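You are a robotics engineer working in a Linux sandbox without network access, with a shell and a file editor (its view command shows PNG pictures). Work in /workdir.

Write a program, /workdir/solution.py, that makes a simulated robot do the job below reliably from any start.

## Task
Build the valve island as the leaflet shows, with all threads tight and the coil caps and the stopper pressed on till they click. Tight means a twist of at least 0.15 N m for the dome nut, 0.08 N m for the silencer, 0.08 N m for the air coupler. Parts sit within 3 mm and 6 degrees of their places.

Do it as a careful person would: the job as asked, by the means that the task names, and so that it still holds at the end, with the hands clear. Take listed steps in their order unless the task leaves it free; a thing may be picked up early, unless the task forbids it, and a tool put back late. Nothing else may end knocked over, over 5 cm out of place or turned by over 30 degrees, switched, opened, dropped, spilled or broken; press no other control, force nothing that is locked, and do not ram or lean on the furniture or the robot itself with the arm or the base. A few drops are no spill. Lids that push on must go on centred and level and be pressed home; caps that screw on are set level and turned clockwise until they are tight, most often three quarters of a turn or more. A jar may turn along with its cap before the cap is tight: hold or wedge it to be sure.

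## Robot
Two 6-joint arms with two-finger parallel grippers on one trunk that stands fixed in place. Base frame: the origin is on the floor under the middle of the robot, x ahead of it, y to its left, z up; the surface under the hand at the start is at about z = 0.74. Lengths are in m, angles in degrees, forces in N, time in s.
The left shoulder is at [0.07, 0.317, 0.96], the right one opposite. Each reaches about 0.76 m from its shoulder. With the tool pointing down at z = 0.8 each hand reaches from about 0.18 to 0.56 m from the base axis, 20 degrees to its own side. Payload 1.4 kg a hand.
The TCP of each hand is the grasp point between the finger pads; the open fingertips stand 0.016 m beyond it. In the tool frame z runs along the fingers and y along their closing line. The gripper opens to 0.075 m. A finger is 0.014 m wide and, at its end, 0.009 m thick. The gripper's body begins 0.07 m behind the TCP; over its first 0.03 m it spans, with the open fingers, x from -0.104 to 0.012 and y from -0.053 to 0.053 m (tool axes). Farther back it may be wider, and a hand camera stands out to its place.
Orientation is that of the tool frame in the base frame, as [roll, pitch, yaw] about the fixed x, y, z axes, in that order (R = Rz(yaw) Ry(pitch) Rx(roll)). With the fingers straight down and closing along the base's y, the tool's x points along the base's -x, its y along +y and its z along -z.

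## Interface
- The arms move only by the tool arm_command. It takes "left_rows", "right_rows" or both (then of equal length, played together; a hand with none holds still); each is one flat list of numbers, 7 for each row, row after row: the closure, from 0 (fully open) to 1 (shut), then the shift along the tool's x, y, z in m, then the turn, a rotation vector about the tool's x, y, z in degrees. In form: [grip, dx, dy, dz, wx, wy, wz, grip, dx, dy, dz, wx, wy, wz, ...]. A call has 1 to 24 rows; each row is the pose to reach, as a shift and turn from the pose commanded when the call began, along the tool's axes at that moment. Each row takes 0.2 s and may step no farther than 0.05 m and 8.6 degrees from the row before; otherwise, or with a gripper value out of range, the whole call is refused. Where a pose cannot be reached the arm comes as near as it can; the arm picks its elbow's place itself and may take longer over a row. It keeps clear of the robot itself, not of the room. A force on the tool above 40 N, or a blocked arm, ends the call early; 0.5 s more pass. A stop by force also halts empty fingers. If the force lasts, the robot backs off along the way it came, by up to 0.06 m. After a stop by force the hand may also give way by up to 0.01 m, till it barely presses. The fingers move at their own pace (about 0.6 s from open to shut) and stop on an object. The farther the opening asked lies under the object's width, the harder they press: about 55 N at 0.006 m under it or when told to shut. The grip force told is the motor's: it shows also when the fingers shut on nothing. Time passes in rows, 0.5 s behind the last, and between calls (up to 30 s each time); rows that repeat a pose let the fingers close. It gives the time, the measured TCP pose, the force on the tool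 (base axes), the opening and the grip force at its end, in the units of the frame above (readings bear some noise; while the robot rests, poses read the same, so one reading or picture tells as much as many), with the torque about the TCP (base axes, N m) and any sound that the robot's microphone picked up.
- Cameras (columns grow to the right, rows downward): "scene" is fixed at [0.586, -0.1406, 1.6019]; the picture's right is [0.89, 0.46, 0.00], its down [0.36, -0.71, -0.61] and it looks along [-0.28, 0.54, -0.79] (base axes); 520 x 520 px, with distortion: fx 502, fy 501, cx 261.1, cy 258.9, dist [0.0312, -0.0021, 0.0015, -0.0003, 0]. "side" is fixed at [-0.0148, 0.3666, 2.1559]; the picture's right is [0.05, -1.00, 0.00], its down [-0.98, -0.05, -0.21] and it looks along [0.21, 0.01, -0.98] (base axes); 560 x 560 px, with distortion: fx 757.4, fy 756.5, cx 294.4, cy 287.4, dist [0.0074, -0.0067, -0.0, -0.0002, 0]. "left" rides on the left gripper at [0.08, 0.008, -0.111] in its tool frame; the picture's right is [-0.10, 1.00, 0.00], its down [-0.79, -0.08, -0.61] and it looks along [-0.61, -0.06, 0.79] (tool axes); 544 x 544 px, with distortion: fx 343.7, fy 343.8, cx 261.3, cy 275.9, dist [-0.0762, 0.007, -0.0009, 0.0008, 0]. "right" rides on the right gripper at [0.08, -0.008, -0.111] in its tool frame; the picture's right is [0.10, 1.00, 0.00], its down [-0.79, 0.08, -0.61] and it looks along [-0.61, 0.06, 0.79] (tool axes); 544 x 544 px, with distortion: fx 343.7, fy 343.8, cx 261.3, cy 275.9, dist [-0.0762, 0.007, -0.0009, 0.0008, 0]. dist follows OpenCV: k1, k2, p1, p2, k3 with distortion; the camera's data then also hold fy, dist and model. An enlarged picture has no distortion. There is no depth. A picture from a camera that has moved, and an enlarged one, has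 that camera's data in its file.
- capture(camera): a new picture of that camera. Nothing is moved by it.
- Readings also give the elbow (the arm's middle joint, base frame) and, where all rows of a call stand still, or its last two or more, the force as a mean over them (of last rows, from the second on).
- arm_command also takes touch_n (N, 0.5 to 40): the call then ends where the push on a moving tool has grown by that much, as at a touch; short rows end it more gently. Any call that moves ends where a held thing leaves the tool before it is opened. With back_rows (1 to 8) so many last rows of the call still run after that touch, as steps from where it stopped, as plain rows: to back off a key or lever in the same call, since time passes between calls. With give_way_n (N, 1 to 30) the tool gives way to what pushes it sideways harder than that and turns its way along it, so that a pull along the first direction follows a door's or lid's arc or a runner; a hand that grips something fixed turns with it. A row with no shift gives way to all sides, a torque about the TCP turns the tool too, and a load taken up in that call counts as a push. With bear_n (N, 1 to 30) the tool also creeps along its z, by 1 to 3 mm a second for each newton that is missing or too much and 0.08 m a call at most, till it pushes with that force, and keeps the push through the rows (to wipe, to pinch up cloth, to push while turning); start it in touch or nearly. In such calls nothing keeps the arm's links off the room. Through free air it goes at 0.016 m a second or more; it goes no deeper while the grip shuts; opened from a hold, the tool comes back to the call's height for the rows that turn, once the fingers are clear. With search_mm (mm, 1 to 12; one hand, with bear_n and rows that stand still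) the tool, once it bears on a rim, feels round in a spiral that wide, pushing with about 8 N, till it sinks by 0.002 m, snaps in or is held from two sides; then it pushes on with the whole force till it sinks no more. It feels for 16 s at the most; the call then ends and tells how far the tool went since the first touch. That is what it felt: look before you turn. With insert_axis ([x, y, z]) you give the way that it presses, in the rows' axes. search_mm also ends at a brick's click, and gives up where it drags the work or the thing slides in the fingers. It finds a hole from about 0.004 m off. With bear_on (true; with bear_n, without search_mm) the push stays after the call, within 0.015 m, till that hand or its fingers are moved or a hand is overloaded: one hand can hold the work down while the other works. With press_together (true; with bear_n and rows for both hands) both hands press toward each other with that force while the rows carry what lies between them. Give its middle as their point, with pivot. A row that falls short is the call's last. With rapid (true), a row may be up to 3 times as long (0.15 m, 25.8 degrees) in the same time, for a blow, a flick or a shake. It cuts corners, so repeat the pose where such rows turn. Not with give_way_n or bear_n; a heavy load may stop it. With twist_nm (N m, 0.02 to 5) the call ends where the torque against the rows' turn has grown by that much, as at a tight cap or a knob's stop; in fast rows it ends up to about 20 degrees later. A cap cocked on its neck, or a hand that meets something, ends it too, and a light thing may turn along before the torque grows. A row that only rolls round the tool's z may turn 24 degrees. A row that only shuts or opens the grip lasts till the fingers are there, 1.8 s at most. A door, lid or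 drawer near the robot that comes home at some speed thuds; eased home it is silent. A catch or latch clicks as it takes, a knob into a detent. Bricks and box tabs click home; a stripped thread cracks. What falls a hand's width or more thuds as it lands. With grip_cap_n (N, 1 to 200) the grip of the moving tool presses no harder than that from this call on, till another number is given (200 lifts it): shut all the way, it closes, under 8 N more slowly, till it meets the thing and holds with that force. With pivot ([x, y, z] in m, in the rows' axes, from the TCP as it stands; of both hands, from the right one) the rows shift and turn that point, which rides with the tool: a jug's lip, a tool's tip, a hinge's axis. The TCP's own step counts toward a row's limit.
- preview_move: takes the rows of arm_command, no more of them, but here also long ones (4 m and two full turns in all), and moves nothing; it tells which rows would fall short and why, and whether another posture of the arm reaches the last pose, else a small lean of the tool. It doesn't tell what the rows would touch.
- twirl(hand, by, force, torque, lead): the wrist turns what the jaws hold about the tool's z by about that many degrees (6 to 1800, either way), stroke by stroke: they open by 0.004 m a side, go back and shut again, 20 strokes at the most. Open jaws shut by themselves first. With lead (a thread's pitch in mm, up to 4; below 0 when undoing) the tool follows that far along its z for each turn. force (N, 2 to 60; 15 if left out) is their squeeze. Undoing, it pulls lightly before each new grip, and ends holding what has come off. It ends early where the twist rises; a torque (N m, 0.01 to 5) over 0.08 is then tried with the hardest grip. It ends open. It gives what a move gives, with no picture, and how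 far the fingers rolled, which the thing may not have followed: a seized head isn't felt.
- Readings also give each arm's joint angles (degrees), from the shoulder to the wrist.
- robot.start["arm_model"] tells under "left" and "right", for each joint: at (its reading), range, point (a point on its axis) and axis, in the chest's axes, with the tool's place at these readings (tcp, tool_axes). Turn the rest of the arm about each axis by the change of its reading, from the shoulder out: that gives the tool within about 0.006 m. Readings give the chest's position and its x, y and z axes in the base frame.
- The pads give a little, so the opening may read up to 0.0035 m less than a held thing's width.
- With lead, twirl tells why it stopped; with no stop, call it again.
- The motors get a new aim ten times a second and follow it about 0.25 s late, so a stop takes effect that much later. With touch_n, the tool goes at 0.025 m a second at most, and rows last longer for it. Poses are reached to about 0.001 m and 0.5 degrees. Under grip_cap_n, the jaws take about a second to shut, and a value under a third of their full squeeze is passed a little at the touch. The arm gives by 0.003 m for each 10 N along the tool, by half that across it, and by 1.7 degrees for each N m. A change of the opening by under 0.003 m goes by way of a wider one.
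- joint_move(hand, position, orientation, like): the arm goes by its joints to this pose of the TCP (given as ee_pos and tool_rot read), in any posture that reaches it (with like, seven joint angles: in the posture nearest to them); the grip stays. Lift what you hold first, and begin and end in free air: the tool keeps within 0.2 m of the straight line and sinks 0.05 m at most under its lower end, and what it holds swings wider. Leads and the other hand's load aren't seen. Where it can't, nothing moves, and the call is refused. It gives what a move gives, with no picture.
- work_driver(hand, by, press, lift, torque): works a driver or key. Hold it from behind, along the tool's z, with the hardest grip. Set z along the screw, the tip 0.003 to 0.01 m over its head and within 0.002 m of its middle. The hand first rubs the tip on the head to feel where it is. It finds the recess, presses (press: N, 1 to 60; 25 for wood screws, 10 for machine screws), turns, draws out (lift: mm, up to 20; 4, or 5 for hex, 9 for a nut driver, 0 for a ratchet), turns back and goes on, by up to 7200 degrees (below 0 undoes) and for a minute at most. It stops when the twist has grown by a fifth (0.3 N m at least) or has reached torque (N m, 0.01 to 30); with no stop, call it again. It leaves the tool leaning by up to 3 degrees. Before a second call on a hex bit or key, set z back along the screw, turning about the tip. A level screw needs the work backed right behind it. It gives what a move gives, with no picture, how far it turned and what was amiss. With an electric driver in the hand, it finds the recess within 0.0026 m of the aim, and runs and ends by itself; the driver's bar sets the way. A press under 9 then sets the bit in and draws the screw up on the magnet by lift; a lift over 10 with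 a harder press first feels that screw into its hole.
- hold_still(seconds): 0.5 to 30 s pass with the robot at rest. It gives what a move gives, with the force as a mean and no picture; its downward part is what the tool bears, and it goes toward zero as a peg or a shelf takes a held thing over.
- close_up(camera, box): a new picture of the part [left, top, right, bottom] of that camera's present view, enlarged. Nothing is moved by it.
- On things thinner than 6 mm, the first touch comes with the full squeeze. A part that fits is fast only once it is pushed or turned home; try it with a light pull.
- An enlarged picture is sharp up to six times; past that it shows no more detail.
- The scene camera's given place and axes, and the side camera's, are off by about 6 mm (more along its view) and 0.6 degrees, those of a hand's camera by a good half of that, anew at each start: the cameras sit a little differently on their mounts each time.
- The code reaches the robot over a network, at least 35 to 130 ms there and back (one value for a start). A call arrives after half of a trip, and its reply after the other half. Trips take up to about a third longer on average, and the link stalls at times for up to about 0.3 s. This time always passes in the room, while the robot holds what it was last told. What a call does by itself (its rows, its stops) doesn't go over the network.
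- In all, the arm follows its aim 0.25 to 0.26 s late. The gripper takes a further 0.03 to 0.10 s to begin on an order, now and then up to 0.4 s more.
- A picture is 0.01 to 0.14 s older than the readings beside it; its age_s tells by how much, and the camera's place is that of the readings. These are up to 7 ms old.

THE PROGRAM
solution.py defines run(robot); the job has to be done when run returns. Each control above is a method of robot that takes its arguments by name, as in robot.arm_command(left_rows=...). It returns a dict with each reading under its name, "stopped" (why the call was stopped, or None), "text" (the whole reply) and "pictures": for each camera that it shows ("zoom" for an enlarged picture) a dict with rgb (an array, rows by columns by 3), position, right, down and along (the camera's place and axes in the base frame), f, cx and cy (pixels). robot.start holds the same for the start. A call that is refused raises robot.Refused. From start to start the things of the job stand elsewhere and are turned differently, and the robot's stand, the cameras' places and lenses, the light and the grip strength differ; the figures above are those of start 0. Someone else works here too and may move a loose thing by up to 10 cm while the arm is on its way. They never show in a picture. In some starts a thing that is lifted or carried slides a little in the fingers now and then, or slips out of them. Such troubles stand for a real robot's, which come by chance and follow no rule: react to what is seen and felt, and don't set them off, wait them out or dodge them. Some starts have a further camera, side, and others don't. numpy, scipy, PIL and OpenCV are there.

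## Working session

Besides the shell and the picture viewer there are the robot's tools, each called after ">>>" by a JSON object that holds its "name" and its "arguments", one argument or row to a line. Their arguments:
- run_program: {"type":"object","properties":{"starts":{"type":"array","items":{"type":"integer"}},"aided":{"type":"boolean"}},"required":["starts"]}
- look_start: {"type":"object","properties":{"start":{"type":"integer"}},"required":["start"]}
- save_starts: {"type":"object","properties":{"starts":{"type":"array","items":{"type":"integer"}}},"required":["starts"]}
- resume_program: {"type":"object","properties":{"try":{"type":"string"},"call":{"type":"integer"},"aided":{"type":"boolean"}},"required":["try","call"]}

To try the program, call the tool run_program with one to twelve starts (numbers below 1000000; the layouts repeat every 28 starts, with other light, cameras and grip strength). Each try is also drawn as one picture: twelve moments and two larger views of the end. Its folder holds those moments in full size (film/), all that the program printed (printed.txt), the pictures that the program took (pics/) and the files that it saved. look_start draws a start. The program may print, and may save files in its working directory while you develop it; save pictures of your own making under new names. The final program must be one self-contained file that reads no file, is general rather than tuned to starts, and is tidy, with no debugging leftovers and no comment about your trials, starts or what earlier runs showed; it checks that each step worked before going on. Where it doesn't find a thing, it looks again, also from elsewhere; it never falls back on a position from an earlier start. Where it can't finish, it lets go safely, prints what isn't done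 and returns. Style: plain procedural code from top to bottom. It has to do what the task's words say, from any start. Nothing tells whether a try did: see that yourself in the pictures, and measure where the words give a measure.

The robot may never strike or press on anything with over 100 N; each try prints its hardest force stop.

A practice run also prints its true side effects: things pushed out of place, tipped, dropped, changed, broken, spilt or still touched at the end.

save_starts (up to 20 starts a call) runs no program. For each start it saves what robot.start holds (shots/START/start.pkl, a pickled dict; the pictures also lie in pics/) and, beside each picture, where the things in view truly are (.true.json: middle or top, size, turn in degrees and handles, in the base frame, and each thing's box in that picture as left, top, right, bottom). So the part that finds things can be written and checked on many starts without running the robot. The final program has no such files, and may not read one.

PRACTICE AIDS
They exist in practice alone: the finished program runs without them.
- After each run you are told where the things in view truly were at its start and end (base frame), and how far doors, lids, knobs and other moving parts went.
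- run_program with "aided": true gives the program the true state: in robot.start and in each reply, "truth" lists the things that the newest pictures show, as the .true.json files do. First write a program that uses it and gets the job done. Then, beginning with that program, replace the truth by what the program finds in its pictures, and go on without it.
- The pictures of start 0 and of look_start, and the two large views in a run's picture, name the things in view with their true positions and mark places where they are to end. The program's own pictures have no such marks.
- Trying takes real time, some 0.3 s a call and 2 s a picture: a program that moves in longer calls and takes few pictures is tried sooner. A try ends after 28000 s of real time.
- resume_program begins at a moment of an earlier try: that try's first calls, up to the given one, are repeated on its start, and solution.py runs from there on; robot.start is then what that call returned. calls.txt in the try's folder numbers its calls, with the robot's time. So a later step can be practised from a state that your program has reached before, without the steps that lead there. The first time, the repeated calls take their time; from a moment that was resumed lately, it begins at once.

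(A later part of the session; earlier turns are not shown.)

```bash
cd /workdir; cut -c1-200 src/c_colours.py | head -60; cat src/d_vision.py
```

```text
# Colour clusters of each stuff, against the table: weight, brightness and two hues, and the root of their covariance.
COLOURS = {
    "table": [(0.01, -1.03, 0.12, -0.23, 0.28, 0.00, 0.17, -0.03, -0.11, 0.16),
              (0.19, -0.71, -0.02, -0.03, 0.23, 0.01, 0.12, 0.02, -0.01, 0.12),
              (2.30, -0.06, -0.01, 0.00, 0.17, 0.00, 0.09, 0.00, -0.01, 0.08)],
    "floor": [(1.00, 0.03, 0.59, 0.06, 0.18, -0.03, 0.10, -0.02, 0.00, 0.10)],
    "hole": [(0.40, -1.63, 0.14, -0.10, 0.18, 0.00, 0.24, -0.03, -0.01, 0.22),
             (0.60, -0.96, 0.10, -0.34, 0.23, 0.02, 0.16, 0.00, 0.01, 0.15)],
    "alu": [(0.13, -0.45, 0.00, -0.16, 0.28, 0.00, 0.11, -0.02, -0.01, 0.10),
            (0.63, 0.17, 0.18, -0.29, 0.15, 0.00, 0.08, 0.01, -0.01, 0.11),
            (0.23, 0.33, 0.24, -0.11, 0.17, 0.02, 0.09, 0.05, 0.01, 0.10)],
    "steel": [(0.49, -0.48, 0.06, -0.28, 0.20, -0.02, 0.13, 0.06, -0.04, 0.14),
              (0.05, -0.43, 0.43, 0.33, 0.16, -0.03, 0.21, -0.10, 0.32, 0.36),
              (0.46, -0.07, 0.18, -0.28, 0.31, 0.03, 0.10, 0.07, 0.02, 0.12)],
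    "white": [(0.50, -0.11, 0.30, 0.22, 0.27, 0.01, 0.09, 0.00, 0.01, 0.10),
              (0.50, 0.34, 0.29, 0.09, 0.12, 0.01, 0.12, -0.01, 0.06, 0.12)],
    "blue": [(0.14, -0.72, -0.70, -1.42, 0.36, 0.09, 0.31, 0.06, 0.22, 0.17),
             (0.86, -0.60, -1.38, -1.94, 0.29, 0.01, 0.29, 0.01, 0.15, 0.09)],
    "brass": [(0.19, -0.67, 1.01, 1.63, 0.25, 0.00, 0.17, 0.03, 0.19, 0.23),
              (0.75, -0.68, 1.32, 2.27, 0.21, 0.00, 0.12, 0.06, 0.09, 0.14),
              (0.07, -0.01, 1.03, 2.17, 0.18, -0.08, 0.18, -0.03, 0.09, 0.20)],
    "green": [(0.18, -0.94, -2.00, 1.53, 0.25, -0.02, 0.28, 0.02, -0.20, 0.10),
              (0.73, -0.42, -2.15, 1.65, 0.15, 0.14, 0.21, -0.10, -0.14, 0.08),
              (0.09, -0.42, -1.78, 1.82, 0.21, 0.11, 0.18, -0.08, -0.13, 0.09)],
    "black": [(0.03, -1.10, 0.75, 0.52, 0.21, 0.07, 0.26, 0.11, 0.35, 0.25),
              (0.36, -1.16, 0.09, -0.10, 0.22, -0.01, 0.17, 0.00, -0.02, 0.15),
              (0.62, -0.83, 0.20, -0.35, 0.21, 0.03, 0.13, 0.01, -0.04, 0.16)],
    "amber": [(0.75, -0.38, 1.64, 2.25, 0.26, -0.01, 0.11, 0.05, 0.07, 0.14),
              (0.25, -0.43, 1.35, 1.68, 0.34, -0.04, 0.21, -0.02, 0.27, 0.15)],
    "orange": [(0.42, -0.83, 2.31, 1.82, 0.20, 0.05, 0.17, 0.13, 0.26, 0.15),
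               (0.58, -0.31, 2.33, 2.09, 0.14, -0.03, 0.12, -0.06, 0.11, 0.18)],
    "copper": [(0.92, -0.36, 1.79, 2.01, 0.21, -0.01, 0.08, 0.04, 0.02, 0.09),
               (0.08, -0.28, 1.56, 1.66, 0.18, -0.01, 0.14, 0.04, 0.13, 0.14)],
    "red": [(1.00, -0.73, 2.63, 0.20, 0.26, 0.04, 0.21, -0.01, 0.05, 0.14)],
    "wood": [(0.25, -0.57, 1.23, 1.48, 0.25, -0.01, 0.18, 0.01, 0.18, 0.13),
             (0.75, 0.01, 1.14, 1.46, 0.14, -0.06, 0.17, -0.06, 0.06, 0.12)],
    "rubber": [(1.00, -0.66, 0.50, 0.25, 0.18, 0.02, 0.11, 0.01, -0.01, 0.13)],
    "slate": [(0.20, -0.73, -0.02, -0.32, 0.17, -0.01, 0.11, -0.01, -0.01, 0.14),
              (0.80, -0.31, 0.01, -0.43, 0.11, 0.01, 0.09, 0.02, -0.01, 0.10)],
}


# ---------------------------------------------------------------- pictures

STUFFS = {name: k for k, name in enumerate(COLOURS)}
SHADE_BINS = np.array([[-2.8, 1.2, 32], [-2.0, 3.6, 56], [-3.0, 3.6, 56]])
CHROMA_KNEE = 0.12


def colour_table():
    """For each stuff and each binned colour: how well it fits, from 0 to 1 for the stuff that fits best."""
    axes = [low + (np.arange(n) + 0.5) * (high - low) / n for low, high, n in SHADE_BINS]
    colours = np.stack(np.meshgrid(*axes, indexing="ij"), -1).reshape(-1, 3)
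    density = np.zeros((len(COLOURS), len(colours)), np.float32)
    for k, clusters in enumerate(COLOURS.values()):
        for weight, *numbers in clusters:
            root = np.zeros((3, 3))
            root[np.tril_indices(3)] = numbers[3:]
            offset = (colours - numbers[:3]) @ np.linalg.inv(root).T
            density[k] += weight / np.diag(root).prod() * (1 + (offset ** 2).sum(1) / 8) ** -5.5
    return density / np.maximum(density.max(0), 1e-3)


FITS = colour_table()
LOG_FITS = np.log(FITS + 0.03)


def shades(rgb, table_colour):
    """Brightness and two hues of each pixel, as measured against the table's colour."""
    u = np.log((np.asarray(rgb, np.float32) / np.float32(table_colour)) + 0.06) - np.float32(np.log(1.06))
    return np.stack([u.mean(-1), np.arcsinh((u[..., 0] - u[..., 1]) / CHROMA_KNEE),
                     np.arcsinh((u[..., 1] - u[..., 2]) / CHROMA_KNEE)], -1)


def colour_codes(rgb, table_colour):
    low, high, n = SHADE_BINS.T.astype(np.float32)
    k = np.clip((shades(rgb, table_colour) - low) / (high - low) * n, 0, n - 1).astype(np.int32)
    return (k[..., 0] * int(n[1]) + k[..., 1]) * int(n[2]) + k[..., 2]


def view_of(picture):
    """A picture with its camera: pose in the base frame, lens, and a mask of the pixels to pass over."""
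    u, _, vt = np.linalg.svd(np.array([picture["right"], picture["down"], picture["along"]]).T)
    rgb = np.ascontiguousarray(picture["rgb"], np.uint8)
    return Record(pose=pose(u @ vt, picture["position"]), rgb=rgb, hidden=np.zeros(rgb.shape[:2], np.uint8),
                  f=np.array([picture["f"], picture.get("fy", picture["f"])]), c=np.array([picture["cx"], picture["cy"]]),
                  dist=np.array(picture.get("dist", np.zeros(5)), float), table=None)


def project(view, points):
    """Pixels of points given in the camera's frame."""
    z = np.maximum(points[..., 2], 1e-2)
    x, y = points[..., 0] / z, points[..., 1] / z
    if view.dist.any():
        k1, k2, p1, p2, k3 = view.dist
        r = np.minimum(x * x + y * y, 2.0)
        gain = 1 + r * (k1 + r * (k2 + r * k3))
        x, y = x * gain + p1 * 2 * x * y + p2 * (r + 2 * x * x), y * gain + p1 * (r + 2 * y * y) + p2 * 2 * x * y
    return np.clip(np.stack([x, y], -1) * view.f + view.c, -2e4, 2e4)


def pixels_of(view, points):
    return project(view, apply(inverse(view.pose), points))


def rays_of(view, pixels):
    """Unit rays through pixels, in the camera's frame."""
    plain = ((np.asarray(pixels, float).reshape(-1, 2) - view.c) / view.f).reshape(-1, 1, 2)
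    rays = np.c_[cv2.undistortPoints(plain, np.eye(3), view.dist).reshape(-1, 2), np.ones(len(plain))]
    return rays / norm(rays)[:, None]


def on_level(view, pixels, height):
    """Where the rays through pixels meet a level plane."""
    rays = rays_of(view, pixels) @ view.pose[:3, :3].T
    return view.pose[:3, 3] + rays * ((height - view.pose[2, 3]) / np.minimum(rays[:, 2:], -1e-3))


def in_sight(view, pixels, border=0):
    rows, columns = view.hidden.shape
    inside = (pixels >= border).all(-1) & (pixels < [columns - 1 - border, rows - 1 - border]).all(-1)
    x, y = np.clip(pixels[..., 0], 0, columns - 1), np.clip(pixels[..., 1], 0, rows - 1)
    return inside & (view.hidden[y.astype(int), x.astype(int)] == 0)


def sample(image, pixels):
    pixels = pixels.astype(np.float32)
    return cv2.remap(image, pixels[..., 0], pixels[..., 1], cv2.INTER_LINEAR, borderMode=cv2.BORDER_REPLICATE)


def cut_out(view, low, high, scale):
    """The part of a view between two pixels, at another scale; what lies outside of it is masked."""
    size = tuple(int(n) for n in np.maximum(np.ceil((high - low) * scale), 2))
    warp = np.c_[np.eye(2) * scale, -low * scale]
    first = np.clip(low - 8, 0, np.array(view.hidden.shape[::-1]) - 2).astype(int)
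    last = np.maximum(high + 8, first + 2).astype(int)
    rgb = view.rgb[first[1]:last[1], first[0]:last[0]]
    if scale < 0.8:
        rgb = cv2.GaussianBlur(rgb, (0, 0), 0.4 / scale)
    rgb = cv2.warpAffine(rgb, np.c_[np.eye(2) * scale, (first - low) * scale], size, borderMode=cv2.BORDER_REPLICATE)
    hidden = cv2.warpAffine(view.hidden, warp, size, flags=cv2.INTER_NEAREST, borderValue=1)
    return Record(pose=view.pose, rgb=rgb, hidden=hidden, f=view.f * scale, c=(view.c - low) * scale,
                  dist=view.dist, table=view.table)


def paint(canvas, view, shape, T, value=None):
    """Draws a model at the pose T, each pixel holding the number of its stuff."""
    T = inverse(view.pose) @ T
    points = apply(T, shape.points)
    if points[:, 2].max() < 0.02:
        return canvas
    pixels = np.round(project(view, points) * 16).astype(np.int32)
    eye = -T[:3, 3] @ T[:3, :3]
    in_front = shape.parting[..., :3] @ eye > shape.parting[..., 3]
    for i in np.argsort(-in_front.sum(1)):
        solid = shape.solids[i]
        outline = cv2.convexHull(pixels[shape.ends[i]:shape.ends[i + 1]])
        cv2.fillConvexPoly(canvas, outline, value or STUFFS[solid.stuff], cv2.LINE_8, 4)
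        for k, (owner, _, on_top) in enumerate(shape.rims if len(solid.holes) and not value else (), len(shape.solids)):
            if owner == i and (eye[2] > solid.z1 if on_top else eye[2] < solid.z0):
                cv2.fillConvexPoly(canvas, pixels[shape.ends[k]:shape.ends[k + 1]], STUFFS["hole"], cv2.LINE_8, 4)
    return canvas


def paint_things(view, things):
    canvas = np.zeros(view.hidden.shape, np.uint8)
    low = lambda thing: apply(thing.pose, MODELS[thing.kind].corners)[:, 2].min()
    for thing in sorted(things, key=lambda t: 20 * low(t) - norm(t.pose[:3, 3] - view.pose[:3, 3])):
        shape = MODELS[thing.kind]
        middle = apply(inverse(view.pose) @ thing.pose, shape.middle)
        reach = 2.5 * shape.radius * view.f[0] / max(middle[2], 0.01)
        pixel = project(view, middle)
        if (pixel > -reach).all() and (pixel < np.array(canvas.shape[::-1]) + reach).all():
            paint(canvas, view, shape, thing.pose)
    return canvas


# ---------------------------------------------------------------- matching a model by its colours

def evidence_near(view, shape, middle, reach, others, extra=0.0):
    """A patch round a place, with each pixel's vote for each stuff as against what is known to be there."""
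    at = apply(inverse(view.pose), middle)
    per_metre = view.f[0] * norm(at) / max(at[2], 0.02) ** 2
    scale = min(1.5, np.clip(shape.radius / (1.3 * MM), 17, 60) / (shape.radius * per_metre))
    half = (1.15 * shape.radius + reach + extra) * per_metre + 5 / scale
    centre, size = project(view, at), np.array(view.hidden.shape[::-1])
    slack = reach * per_metre + 5 / scale
    patch = cut_out(view, np.clip(centre - half, -slack, size), np.clip(centre + half, 0, size + slack), scale)
    codes = colour_codes(patch.rgb, patch.table)
    known = paint_things(patch, others)
    plain = np.maximum(LOG_FITS[STUFFS["table"], codes], LOG_FITS[STUFFS["floor"], codes] - 1)
    votes = LOG_FITS[:, codes] - np.where(known > 0, np.maximum(LOG_FITS[known, codes], plain), plain) - 0.6
    votes = np.where(known > 0, np.maximum(votes, -1.0), votes)
    votes[:, patch.hidden > 0] = -0.1
    patch.votes, patch.codes, patch.known, patch.per_metre = votes.astype(np.float32), codes, known, per_metre * scale
    return patch


def slide(patch, shape, T, reach):
    """The best place for a pose within some pixels of where it is; gives the votes won and the pose."""
    rows, columns = patch.hidden.shape
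    canvas = paint(np.zeros((rows, columns), np.uint8), patch, shape, T)
    canvas[:reach] = canvas[-reach:] = canvas[:, :reach] = canvas[:, -reach:] = 0
    inside = np.flatnonzero(canvas)
    if not len(inside):
        return -1e9, T
    stride = 1 + reach // 7
    dx, dy = (grid.ravel() for grid in np.meshgrid(*[np.arange(-(reach // stride), reach // stride + 1) * stride] * 2))
    cells = canvas.ravel()[inside].astype(np.int32) * (rows * columns) + inside
    thin = 1 + len(cells) * len(dx) // 150000 * 2
    scores = patch.votes.ravel()[cells[::thin] + (dy * columns + dx)[:, None]].sum(1) * thin
    k = scores.argmax()
    if dx[k] or dy[k]:
        middle = apply(T, shape.middle)
        T = moved(T, on_level(patch, pixels_of(patch, middle) + [dx[k], dy[k]], middle[2])[0] - middle)
    return float(scores[k]), T


def match(patch, shape, starts, reach, spread, rounds):
    """Slides each start over the patch, then varies the best in height, tilt and turn by about spread."""
    score, T = max((slide(patch, shape, T, max(int(reach * patch.per_metre), 2)) for T in starts), key=lambda r: r[0])
    score, T = slide(patch, shape, T, 2)
    random = np.random.default_rng(0)
    spread, total = np.asarray(spread, float), np.zeros(4)
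    toll = 0.01 * abs(score)
    for k in range(rounds):
        step = random.normal(size=4) * (random.random(4) < 0.6) * 0.7 * 0.15 ** (k / rounds)
        middle = apply(T, shape.middle)
        rise, *angles = step * spread
        ray = middle - patch.pose[:3, 3]
        trial = pose(p=middle + ray * rise / min(ray[2], -0.3 * norm(ray))) @ shift([0, 0, 0, *angles]) @ moved(T, -middle)
        won, trial = slide(patch, shape, trial, 2)
        if won - toll * ((total + step) ** 2).sum() > score - toll * (total ** 2).sum():
            score, T, total = won, trial, total + step
    return score, T


def judge(patch, shape, T):
    """How much of a model is in plain view, how well its colours fit, and how far they spill past its outline."""
    canvas = paint(np.zeros(patch.hidden.shape, np.uint8), patch, shape, T)
    whole = cv2.contourArea(cv2.convexHull(pixels_of(patch, apply(T, shape.corners)).astype(np.float32)))
    fits = FITS[canvas, patch.codes]
    covered = (patch.known > 0) & (FITS[patch.known, patch.codes] >= fits)
    open_ = (canvas > 0) & (patch.hidden == 0) & ~covered
    if open_.sum() < 12:
        return Record(seen=0.0, fit=0.0, spill=1.0, worth=0.0)
    kernel = np.ones((3, 3), np.uint8)
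    ring = (cv2.dilate(canvas, kernel, iterations=4) > 0) & (cv2.dilate(canvas, kernel, iterations=1) == 0)
    spill = (patch.votes[STUFFS[shape.sign[0]]][ring] > 1.5).mean() if ring.any() else 0.0
    votes = patch.votes[(canvas[canvas > 0],) + np.nonzero(canvas)].sum()
    return Record(seen=open_.sum() / max(whole, (canvas > 0).sum()), fit=np.sqrt(fits[open_]).mean(), spill=spill,
                  worth=votes / (patch.per_metre * MM) ** 2)


# ---------------------------------------------------------------- fitting a model to edges

def cast(bodies, rays):
    """Depth, and (body, solid, face) of what each ray hits. A body is (pose in the camera's frame, solids)."""
    depth, label = np.full(len(rays), np.inf), np.full((len(rays), 3), -1)
    for i, (T, solids) in enumerate(bodies):
        eye, directions = -T[:3, 3] @ T[:3, :3], rays @ T[:3, :3]
        for j, solid in enumerate(solids):
            to_middle = solid.middle - eye
            clear = to_middle @ to_middle - solid.radius ** 2
            k = np.flatnonzero(directions @ to_middle > np.sqrt(clear)) if clear > 0 else np.arange(len(rays))
            if not len(k):
                continue
            facing = directions[k] @ solid.normals.T
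            t = (solid.offsets - solid.normals @ eye) / np.where(facing == 0, 1e-12, facing)
            entries = np.where(facing < 0, t, -np.inf)
            face, near = entries.argmax(1), entries.max(1)
            hit = (near < np.where(facing >= 0, t, np.inf).min(1)) & (near > 0) & (near < depth[k])
            if solid.round is not None:
                face = np.minimum(face, 2)
            for x, y, r, floor in solid.holes:
                top = norm(eye[:2] + directions[k, :2] * t[:, :1] - [x, y]) < r
                bottom = (norm(eye[:2] + directions[k, :2] * t[:, 1:2] - [x, y]) < r) & (floor <= solid.z0)
                face = np.where((top & (face == 0)) | (bottom & (face == 1)), 99, face)
                hit &= ~(top & bottom)
            k = k[hit]
            depth[k] = near[hit]
            label[k] = np.c_[np.full(len(k), i), np.full(len(k), j), face[hit]]
    return depth, label


def outline(solid, eye, step):
    """Points, with their tangents, on all lines of a solid that may show as edges."""
    lines, circles = [], []
    if solid.round is None:
        for k in range(len(solid.a)):
            lines += [(solid.a[k - 1], solid.a[k]), (solid.b[k - 1], solid.b[k]), (solid.a[k], solid.b[k])]
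    else:
        x, y, r0, r1 = solid.round
        circles += [(x, y, r0, solid.z0), (x, y, r1, solid.z1)]
        at_eye = r0 + (r1 - r0) * (eye[2] - solid.z0) / (solid.z1 - solid.z0)
        half = np.arccos(np.clip(at_eye / (np.hypot(eye[0] - x, eye[1] - y) + 1e-9), -0.999, 0.999))
        for angle in np.arctan2(eye[1] - y, eye[0] - x) + np.array([-half, half]):
            c, s = np.cos(angle), np.sin(angle)
            lines.append((np.array([x + r0 * c, y + r0 * s, solid.z0]), np.array([x + r1 * c, y + r1 * s, solid.z1])))
    for x, y, r, floor in solid.holes:
        circles += [(x, y, r, z) for z in (solid.z1, solid.z0)[:1 + (floor <= solid.z0)]]
    points, tangents = [], []
    for a, b in lines:
        n = max(int(norm(b - a) / step), 1)
        points.append(a + (b - a) * ((np.arange(n) + 0.5) / n)[:, None])
        tangents.append(np.tile((b - a) / norm(b - a), (n, 1)))
    for x, y, r, z in circles:
        rim = circle(max(int(2 * np.pi * r / step), 10))
        points.append(np.c_[(x, y) + r * rim, np.full(len(rim), z)])
        tangents.append(np.c_[-rim[:, 1], rim[:, 0], np.zeros(len(rim))])
    return np.vstack(points), np.vstack(tangents)


def visible_edges(view, T, solids, others, count=None):
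    """The edge points of a model that the camera should see, each with the stuff on its two sides."""
    eye = inverse(T)[:3, 3]
    parts = [outline(s, eye, 4 * norm(eye - s.middle) / view.f[0]) for s in solids[:count]]
    owner = np.concatenate([np.full(len(p), j) for j, (p, _) in enumerate(parts)])
    points, tangents = np.vstack([p for p, _ in parts]), np.vstack([t for _, t in parts])
    seen = apply(T, points)
    pixels = project(view, seen)
    keep = (seen[:, 2] > 0.02) & in_sight(view, pixels, 3)
    if keep.sum() < 8:
        return None
    points, tangents, owner, seen, pixels = (a[keep] for a in (points, tangents, owner, seen, pixels))
    along = project(view, apply(T, points + 1e-4 * tangents)) - pixels
    across = np.c_[-along[:, 1], along[:, 0]] / (norm(along)[:, None] + 1e-12)
    aside = across * np.maximum(1.2, 2.5e-4 * view.f[0] / seen[:, 2])[:, None]
    depth, label = cast([(T, solids), *others], rays_of(view, np.vstack([pixels - aside, pixels + aside])))
    depth, label = depth.reshape(2, -1), label.reshape(2, -1, 3)
    own = (label[..., 0] == 0) & (label[..., 1] == owner)
    nearest = norm(seen) - 2 * MM
    bulge = np.array([0 if s.round is None else s.round[2] / 2 for s in solids])[owner]
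    keep = (label[0] != label[1]).any(1) & own.any(0) & (own | (depth > nearest)).all(0) & (depth > nearest - bulge).all(0)
    if keep.sum() < 8:
        return None
    flip = ~own[0] | (own[1] & (label[0, :, 2] > label[1, :, 2]))
    across[flip] *= -1
    outer = np.where(flip[:, None], label[0], label[1])
    stuffs = np.array([STUFFS[s.stuff] for s in solids] + [0])
    hole = (outer[:, 0] == 0) & (outer[:, 2] == 99)
    same = (outer[:, 0] == 0) & (stuffs[np.where(outer[:, 0] == 0, outer[:, 1], -1)] == stuffs[owner])
    return Record(points=points[keep], pixels=pixels[keep], across=across[keep], stuff=stuffs[owner][keep],
                  hole=hole[keep], same=same[keep])


def find_steps(view, edges, reach):
    """Looks across each edge for steps in colour, and rates them by their strength and by the stuff inside."""
    offsets = np.arange(-reach - 3, reach + 3.01, 0.5)
    line = edges.pixels[:, None] + offsets[None, :, None] * edges.across[:, None]
    along = np.c_[edges.across[:, 1], -edges.across[:, 0]][:, None]
    image = view.rgb.astype(np.float32)
    colours = sum(sample(image, line + k * along) for k in (-1, 0, 1)) / 3
    change = colours[:, 8:-4] - colours[:, 4:-8]
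    strength = norm(change) / (colours[:, 6:-6].mean(2) * 0.25 + 0.2 * np.mean(view.table))
    strength *= ~edges.hole[:, None] | (change.sum(2) < 0)
    before, here, after = strength[:, :-2], strength[:, 1:-1], strength[:, 2:]
    fine = np.clip(0.5 * (before - after) / np.minimum(before - 2 * here + after, -1e-6), -0.5, 0.5)
    fits = np.sqrt(FITS[edges.stuff[:, None], colour_codes(colours, view.table)])
    inside, outside = fits[:, 2:-12], fits[:, 12:-2]
    likely = (0.2 + 0.8 * inside) * np.where(edges.same[:, None], 1, 1 - 0.6 * outside)
    edges.at = offsets[7:-7] + fine / 2
    edges.score = ((here > before) & (here >= after)) * here ** 2 / (here ** 2 + 0.09) * np.sqrt(np.minimum(here, 2) / 2) * likely
    return edges


def fit_edges(view, T, solids, others, prior, start, blur, count=None):
    """Moves a model (pose T in the camera's frame) onto the picture's edges, held by a prior about start.

    Gives the pose, the information and pull of the edges there, and the share of edges that were found.
    """
    for blurs in ([blur] * 3 + [blur * 0.7] * 3, np.geomspace(max(blur * 0.6, 1), 1, 6), [1, 0.8, 0.8, 0.8]):
        edges = visible_edges(view, T, solids, others, count)
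        if edges is None:
            return None
        find_steps(view, edges, int(2.5 * blurs[0]) + 1)
        misfit = lambda x: ((project(view, apply(T @ shift(x), edges.points)) - edges.pixels) * edges.across).sum(1)
        x, home = np.zeros(6), unshift(inverse(T) @ start)
        J = slope(misfit, x)
        for sigma in blurs:
            gaps = edges.at - misfit(x)[:, None]
            votes = edges.score * np.exp(-0.5 * (gaps / sigma) ** 2)
            total = votes.sum(1)
            gap, found = (votes * gaps).sum(1) / (total + 1e-9), total / (total + 0.1)
            weight = found * np.where(edges.hole, 2, 1) / sigma ** 2 / 4
            H, pull = J.T @ (J * weight[:, None]), J.T @ (weight * gap)
            step = np.linalg.solve(H + prior, pull + prior @ (home - x))
            x += step
        T = T @ shift(x)
    return Record(pose=T, H=H, pull=pull - H @ step, quality=np.average(found, weights=0.05 + (edges.hole | ~edges.same)), support=found.sum(), edges=edges)
```

```bash
cd /workdir; cat src/e_calibration.py src/f_motion.py
```

```text
# ---------------------------------------------------------------- where the arms and the work truly are
#
# One Kalman filter holds the errors of both arms and their cameras, the manifold's place,
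# and the pose of the one part being handled (in the base frame, or in the tool's once it is held).

OFFSET, FLEX, SLACK, MOUNT, DRIFT, JITTER = (slice(k, k + 6) for k in range(0, 36, 6))
STAND = slice(36, 39)
ARM_STATE = {"left": slice(0, 39), "right": slice(39, 78)}
MANIFOLD, PART = slice(78, 81), slice(81, 87)
DRIFT_SIZE = np.array([0.08, 0.08, 0.1, 0.15, 0.15, 0.15]) * DEG
JITTER_SIZE = 0.045 * DEG
ARM_DOUBT = np.r_[np.full(6, 2.2 * DEG), np.array([0.01, 0.1, 0.15, 0.6, 0.6, 0.01]) * DEG, np.full(6, 0.05 * DEG),
                  np.full(3, 2.5 * MM), np.full(3, 0.35 * DEG), DRIFT_SIZE, np.full(6, JITTER_SIZE), np.array([1, 1, 2.5]) * MM]
ARM_USUAL = np.r_[np.zeros(12), np.array([0.1, 0.08, 0.05, 0.05, 0.08, 0.08]) * DEG, np.zeros(21)]


def camera_mount(hand):
    """The camera's nominal pose in the tool frame."""
    side = SIDE[hand]
    R = np.array([[-0.0974 * side, -0.7869, -0.6094], [0.9952, -0.077 * side, -0.0597 * side], [0, -0.6123, 0.7906]])
    u, _, vt = np.linalg.svd(R)
    return pose(u @ vt, [0.0804, 0.0078 * side, -0.1114])


def joint_error(x, hand, q, lean):
    """True joint angles less those read; lean tells which way each joint last turned."""
    own = x[ARM_STATE[hand]]
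    return own[OFFSET] + own[FLEX] * weight_torque(q) - own[SLACK] * lean + own[DRIFT] + own[JITTER]


def tool_pose(cell, hand, x=None, q=None):
    x, arm = cell.x if x is None else x, cell.arms[hand]
    q = arm.q if q is None else q
    return moved(forward(hand, q + joint_error(x, hand, q, arm.lean)), x[ARM_STATE[hand]][STAND])


def camera_in_tool(cell, hand, x=None):
    return cell.arms[hand].mount @ shift((cell.x if x is None else x)[ARM_STATE[hand]][MOUNT])


def camera_pose(cell, hand, x=None):
    return tool_pose(cell, hand, x) @ camera_in_tool(cell, hand, x)


def manifold_pose(cell, x=None):
    dx, dy, angle = (cell.x if x is None else x)[MANIFOLD]
    return cell.manifold_start @ pose(turn(2, angle), [dx, dy, 0])


def part_pose(cell, x=None):
    x = cell.x if x is None else x
    T = cell.part_start @ shift(x[PART])
    return T if cell.holder is None else tool_pose(cell, cell.holder, x) @ T


def joints_for(cell, hand, T, lean=0.0):
    """The joint readings at which the tool truly stands at T (one pose or many)."""
    T = T.copy()
    T[..., :3, 3] -= cell.x[ARM_STATE[hand]][STAND]
    true = backward(hand, T)
    x = cell.x.copy()
    x[ARM_STATE[hand]][JITTER] = 0
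    q = true - joint_error(x, hand, true, lean)
    q = true - joint_error(x, hand, q, lean)
    q[..., 2] = np.where(true[..., 2] > 14 * DEG, q[..., 2], 0)
    return q


def restart(cell, where, covariance):
    cell.x[where] = 0
    cell.P[where, :] = cell.P[:, where] = 0
    cell.P[where, where] = covariance


def set_manifold(cell, T, doubt):
    cell.manifold_start = pose(turn(2, np.arctan2(T[1, 0], T[0, 0])), [T[0, 3], T[1, 3], TABLE])
    restart(cell, MANIFOLD, np.diag([doubt, doubt, doubt / 0.15]) ** 2)


def set_part(cell, T, doubt):
    """Starts to follow a part that is not held; doubt is given along and about the base axes."""
    to_own = np.kron(np.eye(2), T[:3, :3].T)
    cell.part_start, cell.holder = T, None
    restart(cell, PART, to_own @ np.diag(doubt) ** 2 @ to_own.T)


def reframe_part(cell, holder):
    """Hands the followed part over to a hand's frame, or back to the base frame."""
    def in_new_frame(x):
        return part_pose(cell, x) if holder is None else inverse(tool_pose(cell, holder, x)) @ part_pose(cell, x)
    start = in_new_frame(cell.x)
    change = np.eye(len(cell.x))
    change[PART] = slope(lambda x: unshift(inverse(start) @ in_new_frame(x)), cell.x)
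    cell.P = change @ cell.P @ change.T
    cell.part_start, cell.holder = start, holder
    cell.x[PART] = 0


def loosen_part(cell, frame, doubt):
    """Admits that the part may have moved by about doubt along and about the axes of a frame, given in the base frame."""
    own = inverse(part_pose(cell)) @ frame
    A = slope(lambda x: unshift(own @ shift(x) @ inverse(own)), np.zeros(6)) * doubt
    cell.P[PART, PART] += A @ A.T


def age_calibration(cell, hand, travel):
    """After a move the errors that belong to one posture fade, and new ones come."""
    first = ARM_STATE[hand].start
    for where, keep, size in ((DRIFT, np.exp(-travel / (50 * DEG)), DRIFT_SIZE), (JITTER, np.exp(-travel / (0.3 * DEG)), np.full(6, JITTER_SIZE))):
        k = np.arange(where.start, where.stop) + first
        cell.x[k] *= keep
        cell.P[k, :] *= keep
        cell.P[:, k] *= keep
        cell.P[k, k] += size ** 2 * (1 - keep ** 2)


def learn(cell, misfit, H, pull=0.0, limit=np.inf):
    """Corrects the filter so that misfit(x) comes near zero, weighted by H, unless that strains it beyond limit."""
    x = cell.x
    for attempt in range(2):
        A = slope(misfit, x)
        gain = np.linalg.inv(np.eye(len(H)) + H @ A @ cell.P @ A.T)
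        gap = misfit(x) + A @ (cell.x - x)
        x = cell.x + cell.P @ A.T @ gain @ (pull - H @ gap)
    strain = gap @ gain @ H @ gap
    if strain < limit:
        P = cell.P - cell.P @ A.T @ gain @ H @ A @ cell.P
        cell.x, cell.P = x, (P + P.T) / 2
    return strain


def doubt_of(cell, place):
    """Covariance of a pose that depends on the filter's state, in that pose's own frame."""
    back = inverse(place(cell.x))
    A = slope(lambda x: unshift(back @ place(x)), cell.x)
    return A @ cell.P @ A.T


def learn_fit(cell, place, fit, limit=np.inf):
    """Takes in an edge fit; place(x) is the pose in the camera's frame that the filter expects."""
    middle = fit.edges.points.mean(0)
    size = np.sqrt((norm(fit.edges.points - middle) ** 2).mean())
    ray = middle - inverse(fit.pose)[:3, 3]
    floor = np.diag(np.r_[np.full(3, 0.1 * MM), np.full(3, 0.15 * MM / size + 0.05 * DEG)]) ** 2
    floor[:3, :3] += np.outer(ray, ray) * (0.1 * MM / size) ** 2
    about = slope(lambda x: unshift(pose(p=middle) @ shift(x) @ pose(p=-middle)), np.zeros(6))
    soften = np.linalg.inv(np.eye(6) + fit.H @ about @ floor @ about.T)
    back = inverse(fit.pose)
    return learn(cell, lambda x: unshift(back @ place(x)), soften @ fit.H, soften @ fit.pull, limit)


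# ---------------------------------------------------------------- moving the soft arms
#
# A joint rests off its command by a bias and by its friction. A second filter learns both for each arm,
# with the shifts that the controller adds to its aim, and each row is commanded that much beyond its goal.

LAG_USUAL = np.r_[np.zeros(15), np.array([0.33, 0.6, 0.45, 0.62, 0.62, 0.52]) * DEG, np.array([0.06, 0.05, 0.1]) * DEG]
LAG_DOUBT = np.r_[np.full(3, 3 * MM), np.full(3, 0.3 * DEG), np.array([0.1, 0.3, 0.3, 0.3, 0.3, 0.3, 0.06, 0.1, 0.5]) * DEG,
                  np.array([0.12, 0.25, 0.2, 0.2, 0.2, 0.2, 0.025, 0.03, 0.1]) * DEG]
AIM_LOST = np.diag(np.r_[np.full(3, 10 * MM), np.full(3, 1.5 * DEG)]) ** 2
PRESLIDING = 0.13 * DEG
WRIST_DELAY = np.array([0, 0, 0, 1, 1, 1]) * 0.4
NO_PUSH = np.zeros(6)


def lag_terms(q, lean):
    """The lag of each joint behind its command is this matrix times the arm's lag parameters."""
    load = np.diag(weight_torque(q))[:, 1:4]
    return np.hstack([np.zeros((6, 6)), np.eye(6), load, -np.diag(lean), -abs(load) * np.reshape(lean, (6, 1))])


def new_arm(hand, start):
    q = joints_read(start, hand)
    return Record(q=q, aim=forward(hand, q), lean=np.zeros(6), opening=FULL_OPENING, width=start[hand + "_gripper_width"],
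                  lag=LAG_USUAL.copy(), lag_doubt=np.diag(LAG_DOUBT) ** 2, mount=camera_mount(hand),
                  force=np.zeros(3), moment=np.zeros(3), calibrated=False, load=np.zeros((0, 3)))


def learn_lag(arm, hand, run_in, free):
    """Compares where the joints came to rest with their command; run_in is each joint's last one-way stretch."""
    command = backward(hand, arm.aim)
    friction = -lag_terms(arm.q, np.ones(6))[:, 15:] @ arm.lag[15:]
    if free:
        A = lag_terms(arm.q, arm.lean)
        A[:, :6] = np.linalg.pinv(jacobian(hand, command), 0.01)
        gap = arm.q - command - A @ arm.lag
        noise = np.diag(0.13 * DEG + friction * np.exp(-run_in / (0.7 * DEG))) ** 2
        if gap @ np.linalg.solve(A @ arm.lag_doubt @ A.T + noise, gap) > 18:
            arm.lag_doubt[:3, :3] += AIM_LOST[:3, :3]
        gain = arm.lag_doubt @ A.T @ np.linalg.inv(A @ arm.lag_doubt @ A.T + noise)
        arm.lag = arm.lag + gain @ gap
        arm.lag_doubt = arm.lag_doubt - gain @ A @ arm.lag_doubt
        arm.aim = pose(shift(arm.lag[:6])[:3, :3] @ arm.aim[:3, :3], arm.aim[:3, 3] + arm.lag[:3])
        arm.lag[:6] = 0
    bias = lag_terms(arm.q, np.zeros(6)) @ arm.lag
    felt = np.clip((backward(hand, arm.aim) + bias - arm.q) / np.maximum(friction, 0.1 * DEG), -1, 1)
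    arm.lean = np.where(run_in > 1.5 * DEG, arm.lean, felt) if free else felt


def take_readings(cell, reply):
    cell.clock = reply["clock"]
    for hand, arm in cell.arms.items():
        q = joints_read(reply, hand)
        age_calibration(cell, hand, norm(q - arm.q))
        arm.q, arm.width = q, reply[hand + "_gripper_width"]
        arm.force = np.array(reply.get(hand + "_mean force", reply[hand + "_ft_force"]))
        arm.moment = np.array(reply[hand + "_moment"])


def row(q, opening=None, push=NO_PUSH):
    """One row of a move: joint readings to reach, the fingers' opening, and a force and torque to exert."""
    return Record(q=q, opening=opening, push=push)


def drive(cell, hand, rows, free=True, **options):
    """Plays rows; free tells that they end touching nothing. Gives the replies' text and why it stopped."""
    arm = cell.arms[hand]
    q, lean, last, opening = arm.q, arm.lean, arm.aim, arm.opening
    steps, run_in, rate = [], np.zeros(6), np.zeros(6)
    reach = 3 if options.get("rapid") else 1
    for r in rows:
        step = r.q - q
        run_in = np.where(step * lean >= 0, run_in, 0) + abs(step)
        q, lean = r.q, np.clip(lean + step / PRESLIDING, -1, 1)
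        command = q - lag_terms(q, lean) @ arm.lag + WRIST_DELAY * step * (r is not rows[-1])
        if r.push.any():
            command = command + jacobian(hand, q).T @ r.push / STIFFNESS
        goal = forward(hand, np.clip(command, LOWEST - [0, 0, 6 * DEG, 0, 0, 0], HIGHEST))
        opening = opening if r.opening is None else r.opening
        gap = unshift(inverse(last) @ goal)
        n = int(max(norm(gap[:3]) / 0.049, norm(gap[3:]) / (8.5 * DEG)) / reach) + 1
        steps += [(last @ shift(gap * (k + 1) / n), opening) for k in range(n)]
        last = goal
    travel, text = norm(q - arm.q), ""
    for first in range(0, len(steps), 24):
        numbers, back, began = [], inverse(arm.aim), cell.clock
        for goal, opening in steps[first:first + 24]:
            x = unshift(back @ goal)
            numbers += [np.clip(1 - opening / FULL_OPENING, 0, 1), *x[:3], *(x[3:] / DEG)]
        reply = cell.robot.arm_command(**{hand + "_rows": [float(x) for x in numbers]}, **options)
        take_readings(cell, reply)
        arm.aim, arm.opening = goal, opening
        text += reply["text"]
        if reply["stopped"]:
            arm.aim = forward(hand, arm.q)
            arm.lag_doubt[:6, :6] += AIM_LOST
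            arm.lean = np.zeros(6)
            return Record(text=text, stopped=reply["stopped"])
    arm.lean = lean
    arm.lag_doubt += np.diag(np.r_[np.full(3, 0.2 * MM), np.zeros(3), np.full(6, 0.12 * DEG * np.sqrt(travel + 0.02)), np.zeros(12)]) ** 2
    learn_lag(arm, hand, run_in, free)
    return Record(text=text, stopped=None)


def straight(cell, hand, start, end, steps):
    """Joint readings along a straight line between two true tool poses; steps are fractions of the way."""
    turning = unshift(inverse(start) @ end)[3:]
    poses = np.array([pose(start[:3, :3] @ shift([0, 0, 0, *turning * k])[:3, :3], start[:3, 3] + (end - start)[:3, 3] * k)
                      for k in [0.0, *steps]])
    lean = np.clip(np.diff(joints_for(cell, hand, poses), axis=0) / PRESLIDING, -1, 1)
    return list(joints_for(cell, hand, poses[1:], lean))


def paced(length, first, top, last):
    """Fractions of a way for rows whose steps grow from first up to top and shrink again to last."""
    marks, step = [0.0], first / 2
    while marks[-1] < length:
        step = min(2 * step, top, max(last, (length - marks[-1]) / 2.2))
        marks.append(marks[-1] + step)
    return np.array(marks[1:] or [1.0]) / (marks[-1] or 1.0)


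def swing(hand, start, end):
    """Joint readings on the direct way between two postures, one for each row."""
    poses = [forward(hand, start + (end - start) * k / 6) for k in range(7)]
    gaps = np.array([unshift(inverse(a) @ b) for a, b in zip(poses, poses[1:])])
    n = int(6 * max(norm(gaps[:, :3]).max() / 0.045, norm(gaps[:, 3:]).max() / (7.8 * DEG))) + 1
    return [start + (end - start) * (k + 1) / n for k in range(n)]
```

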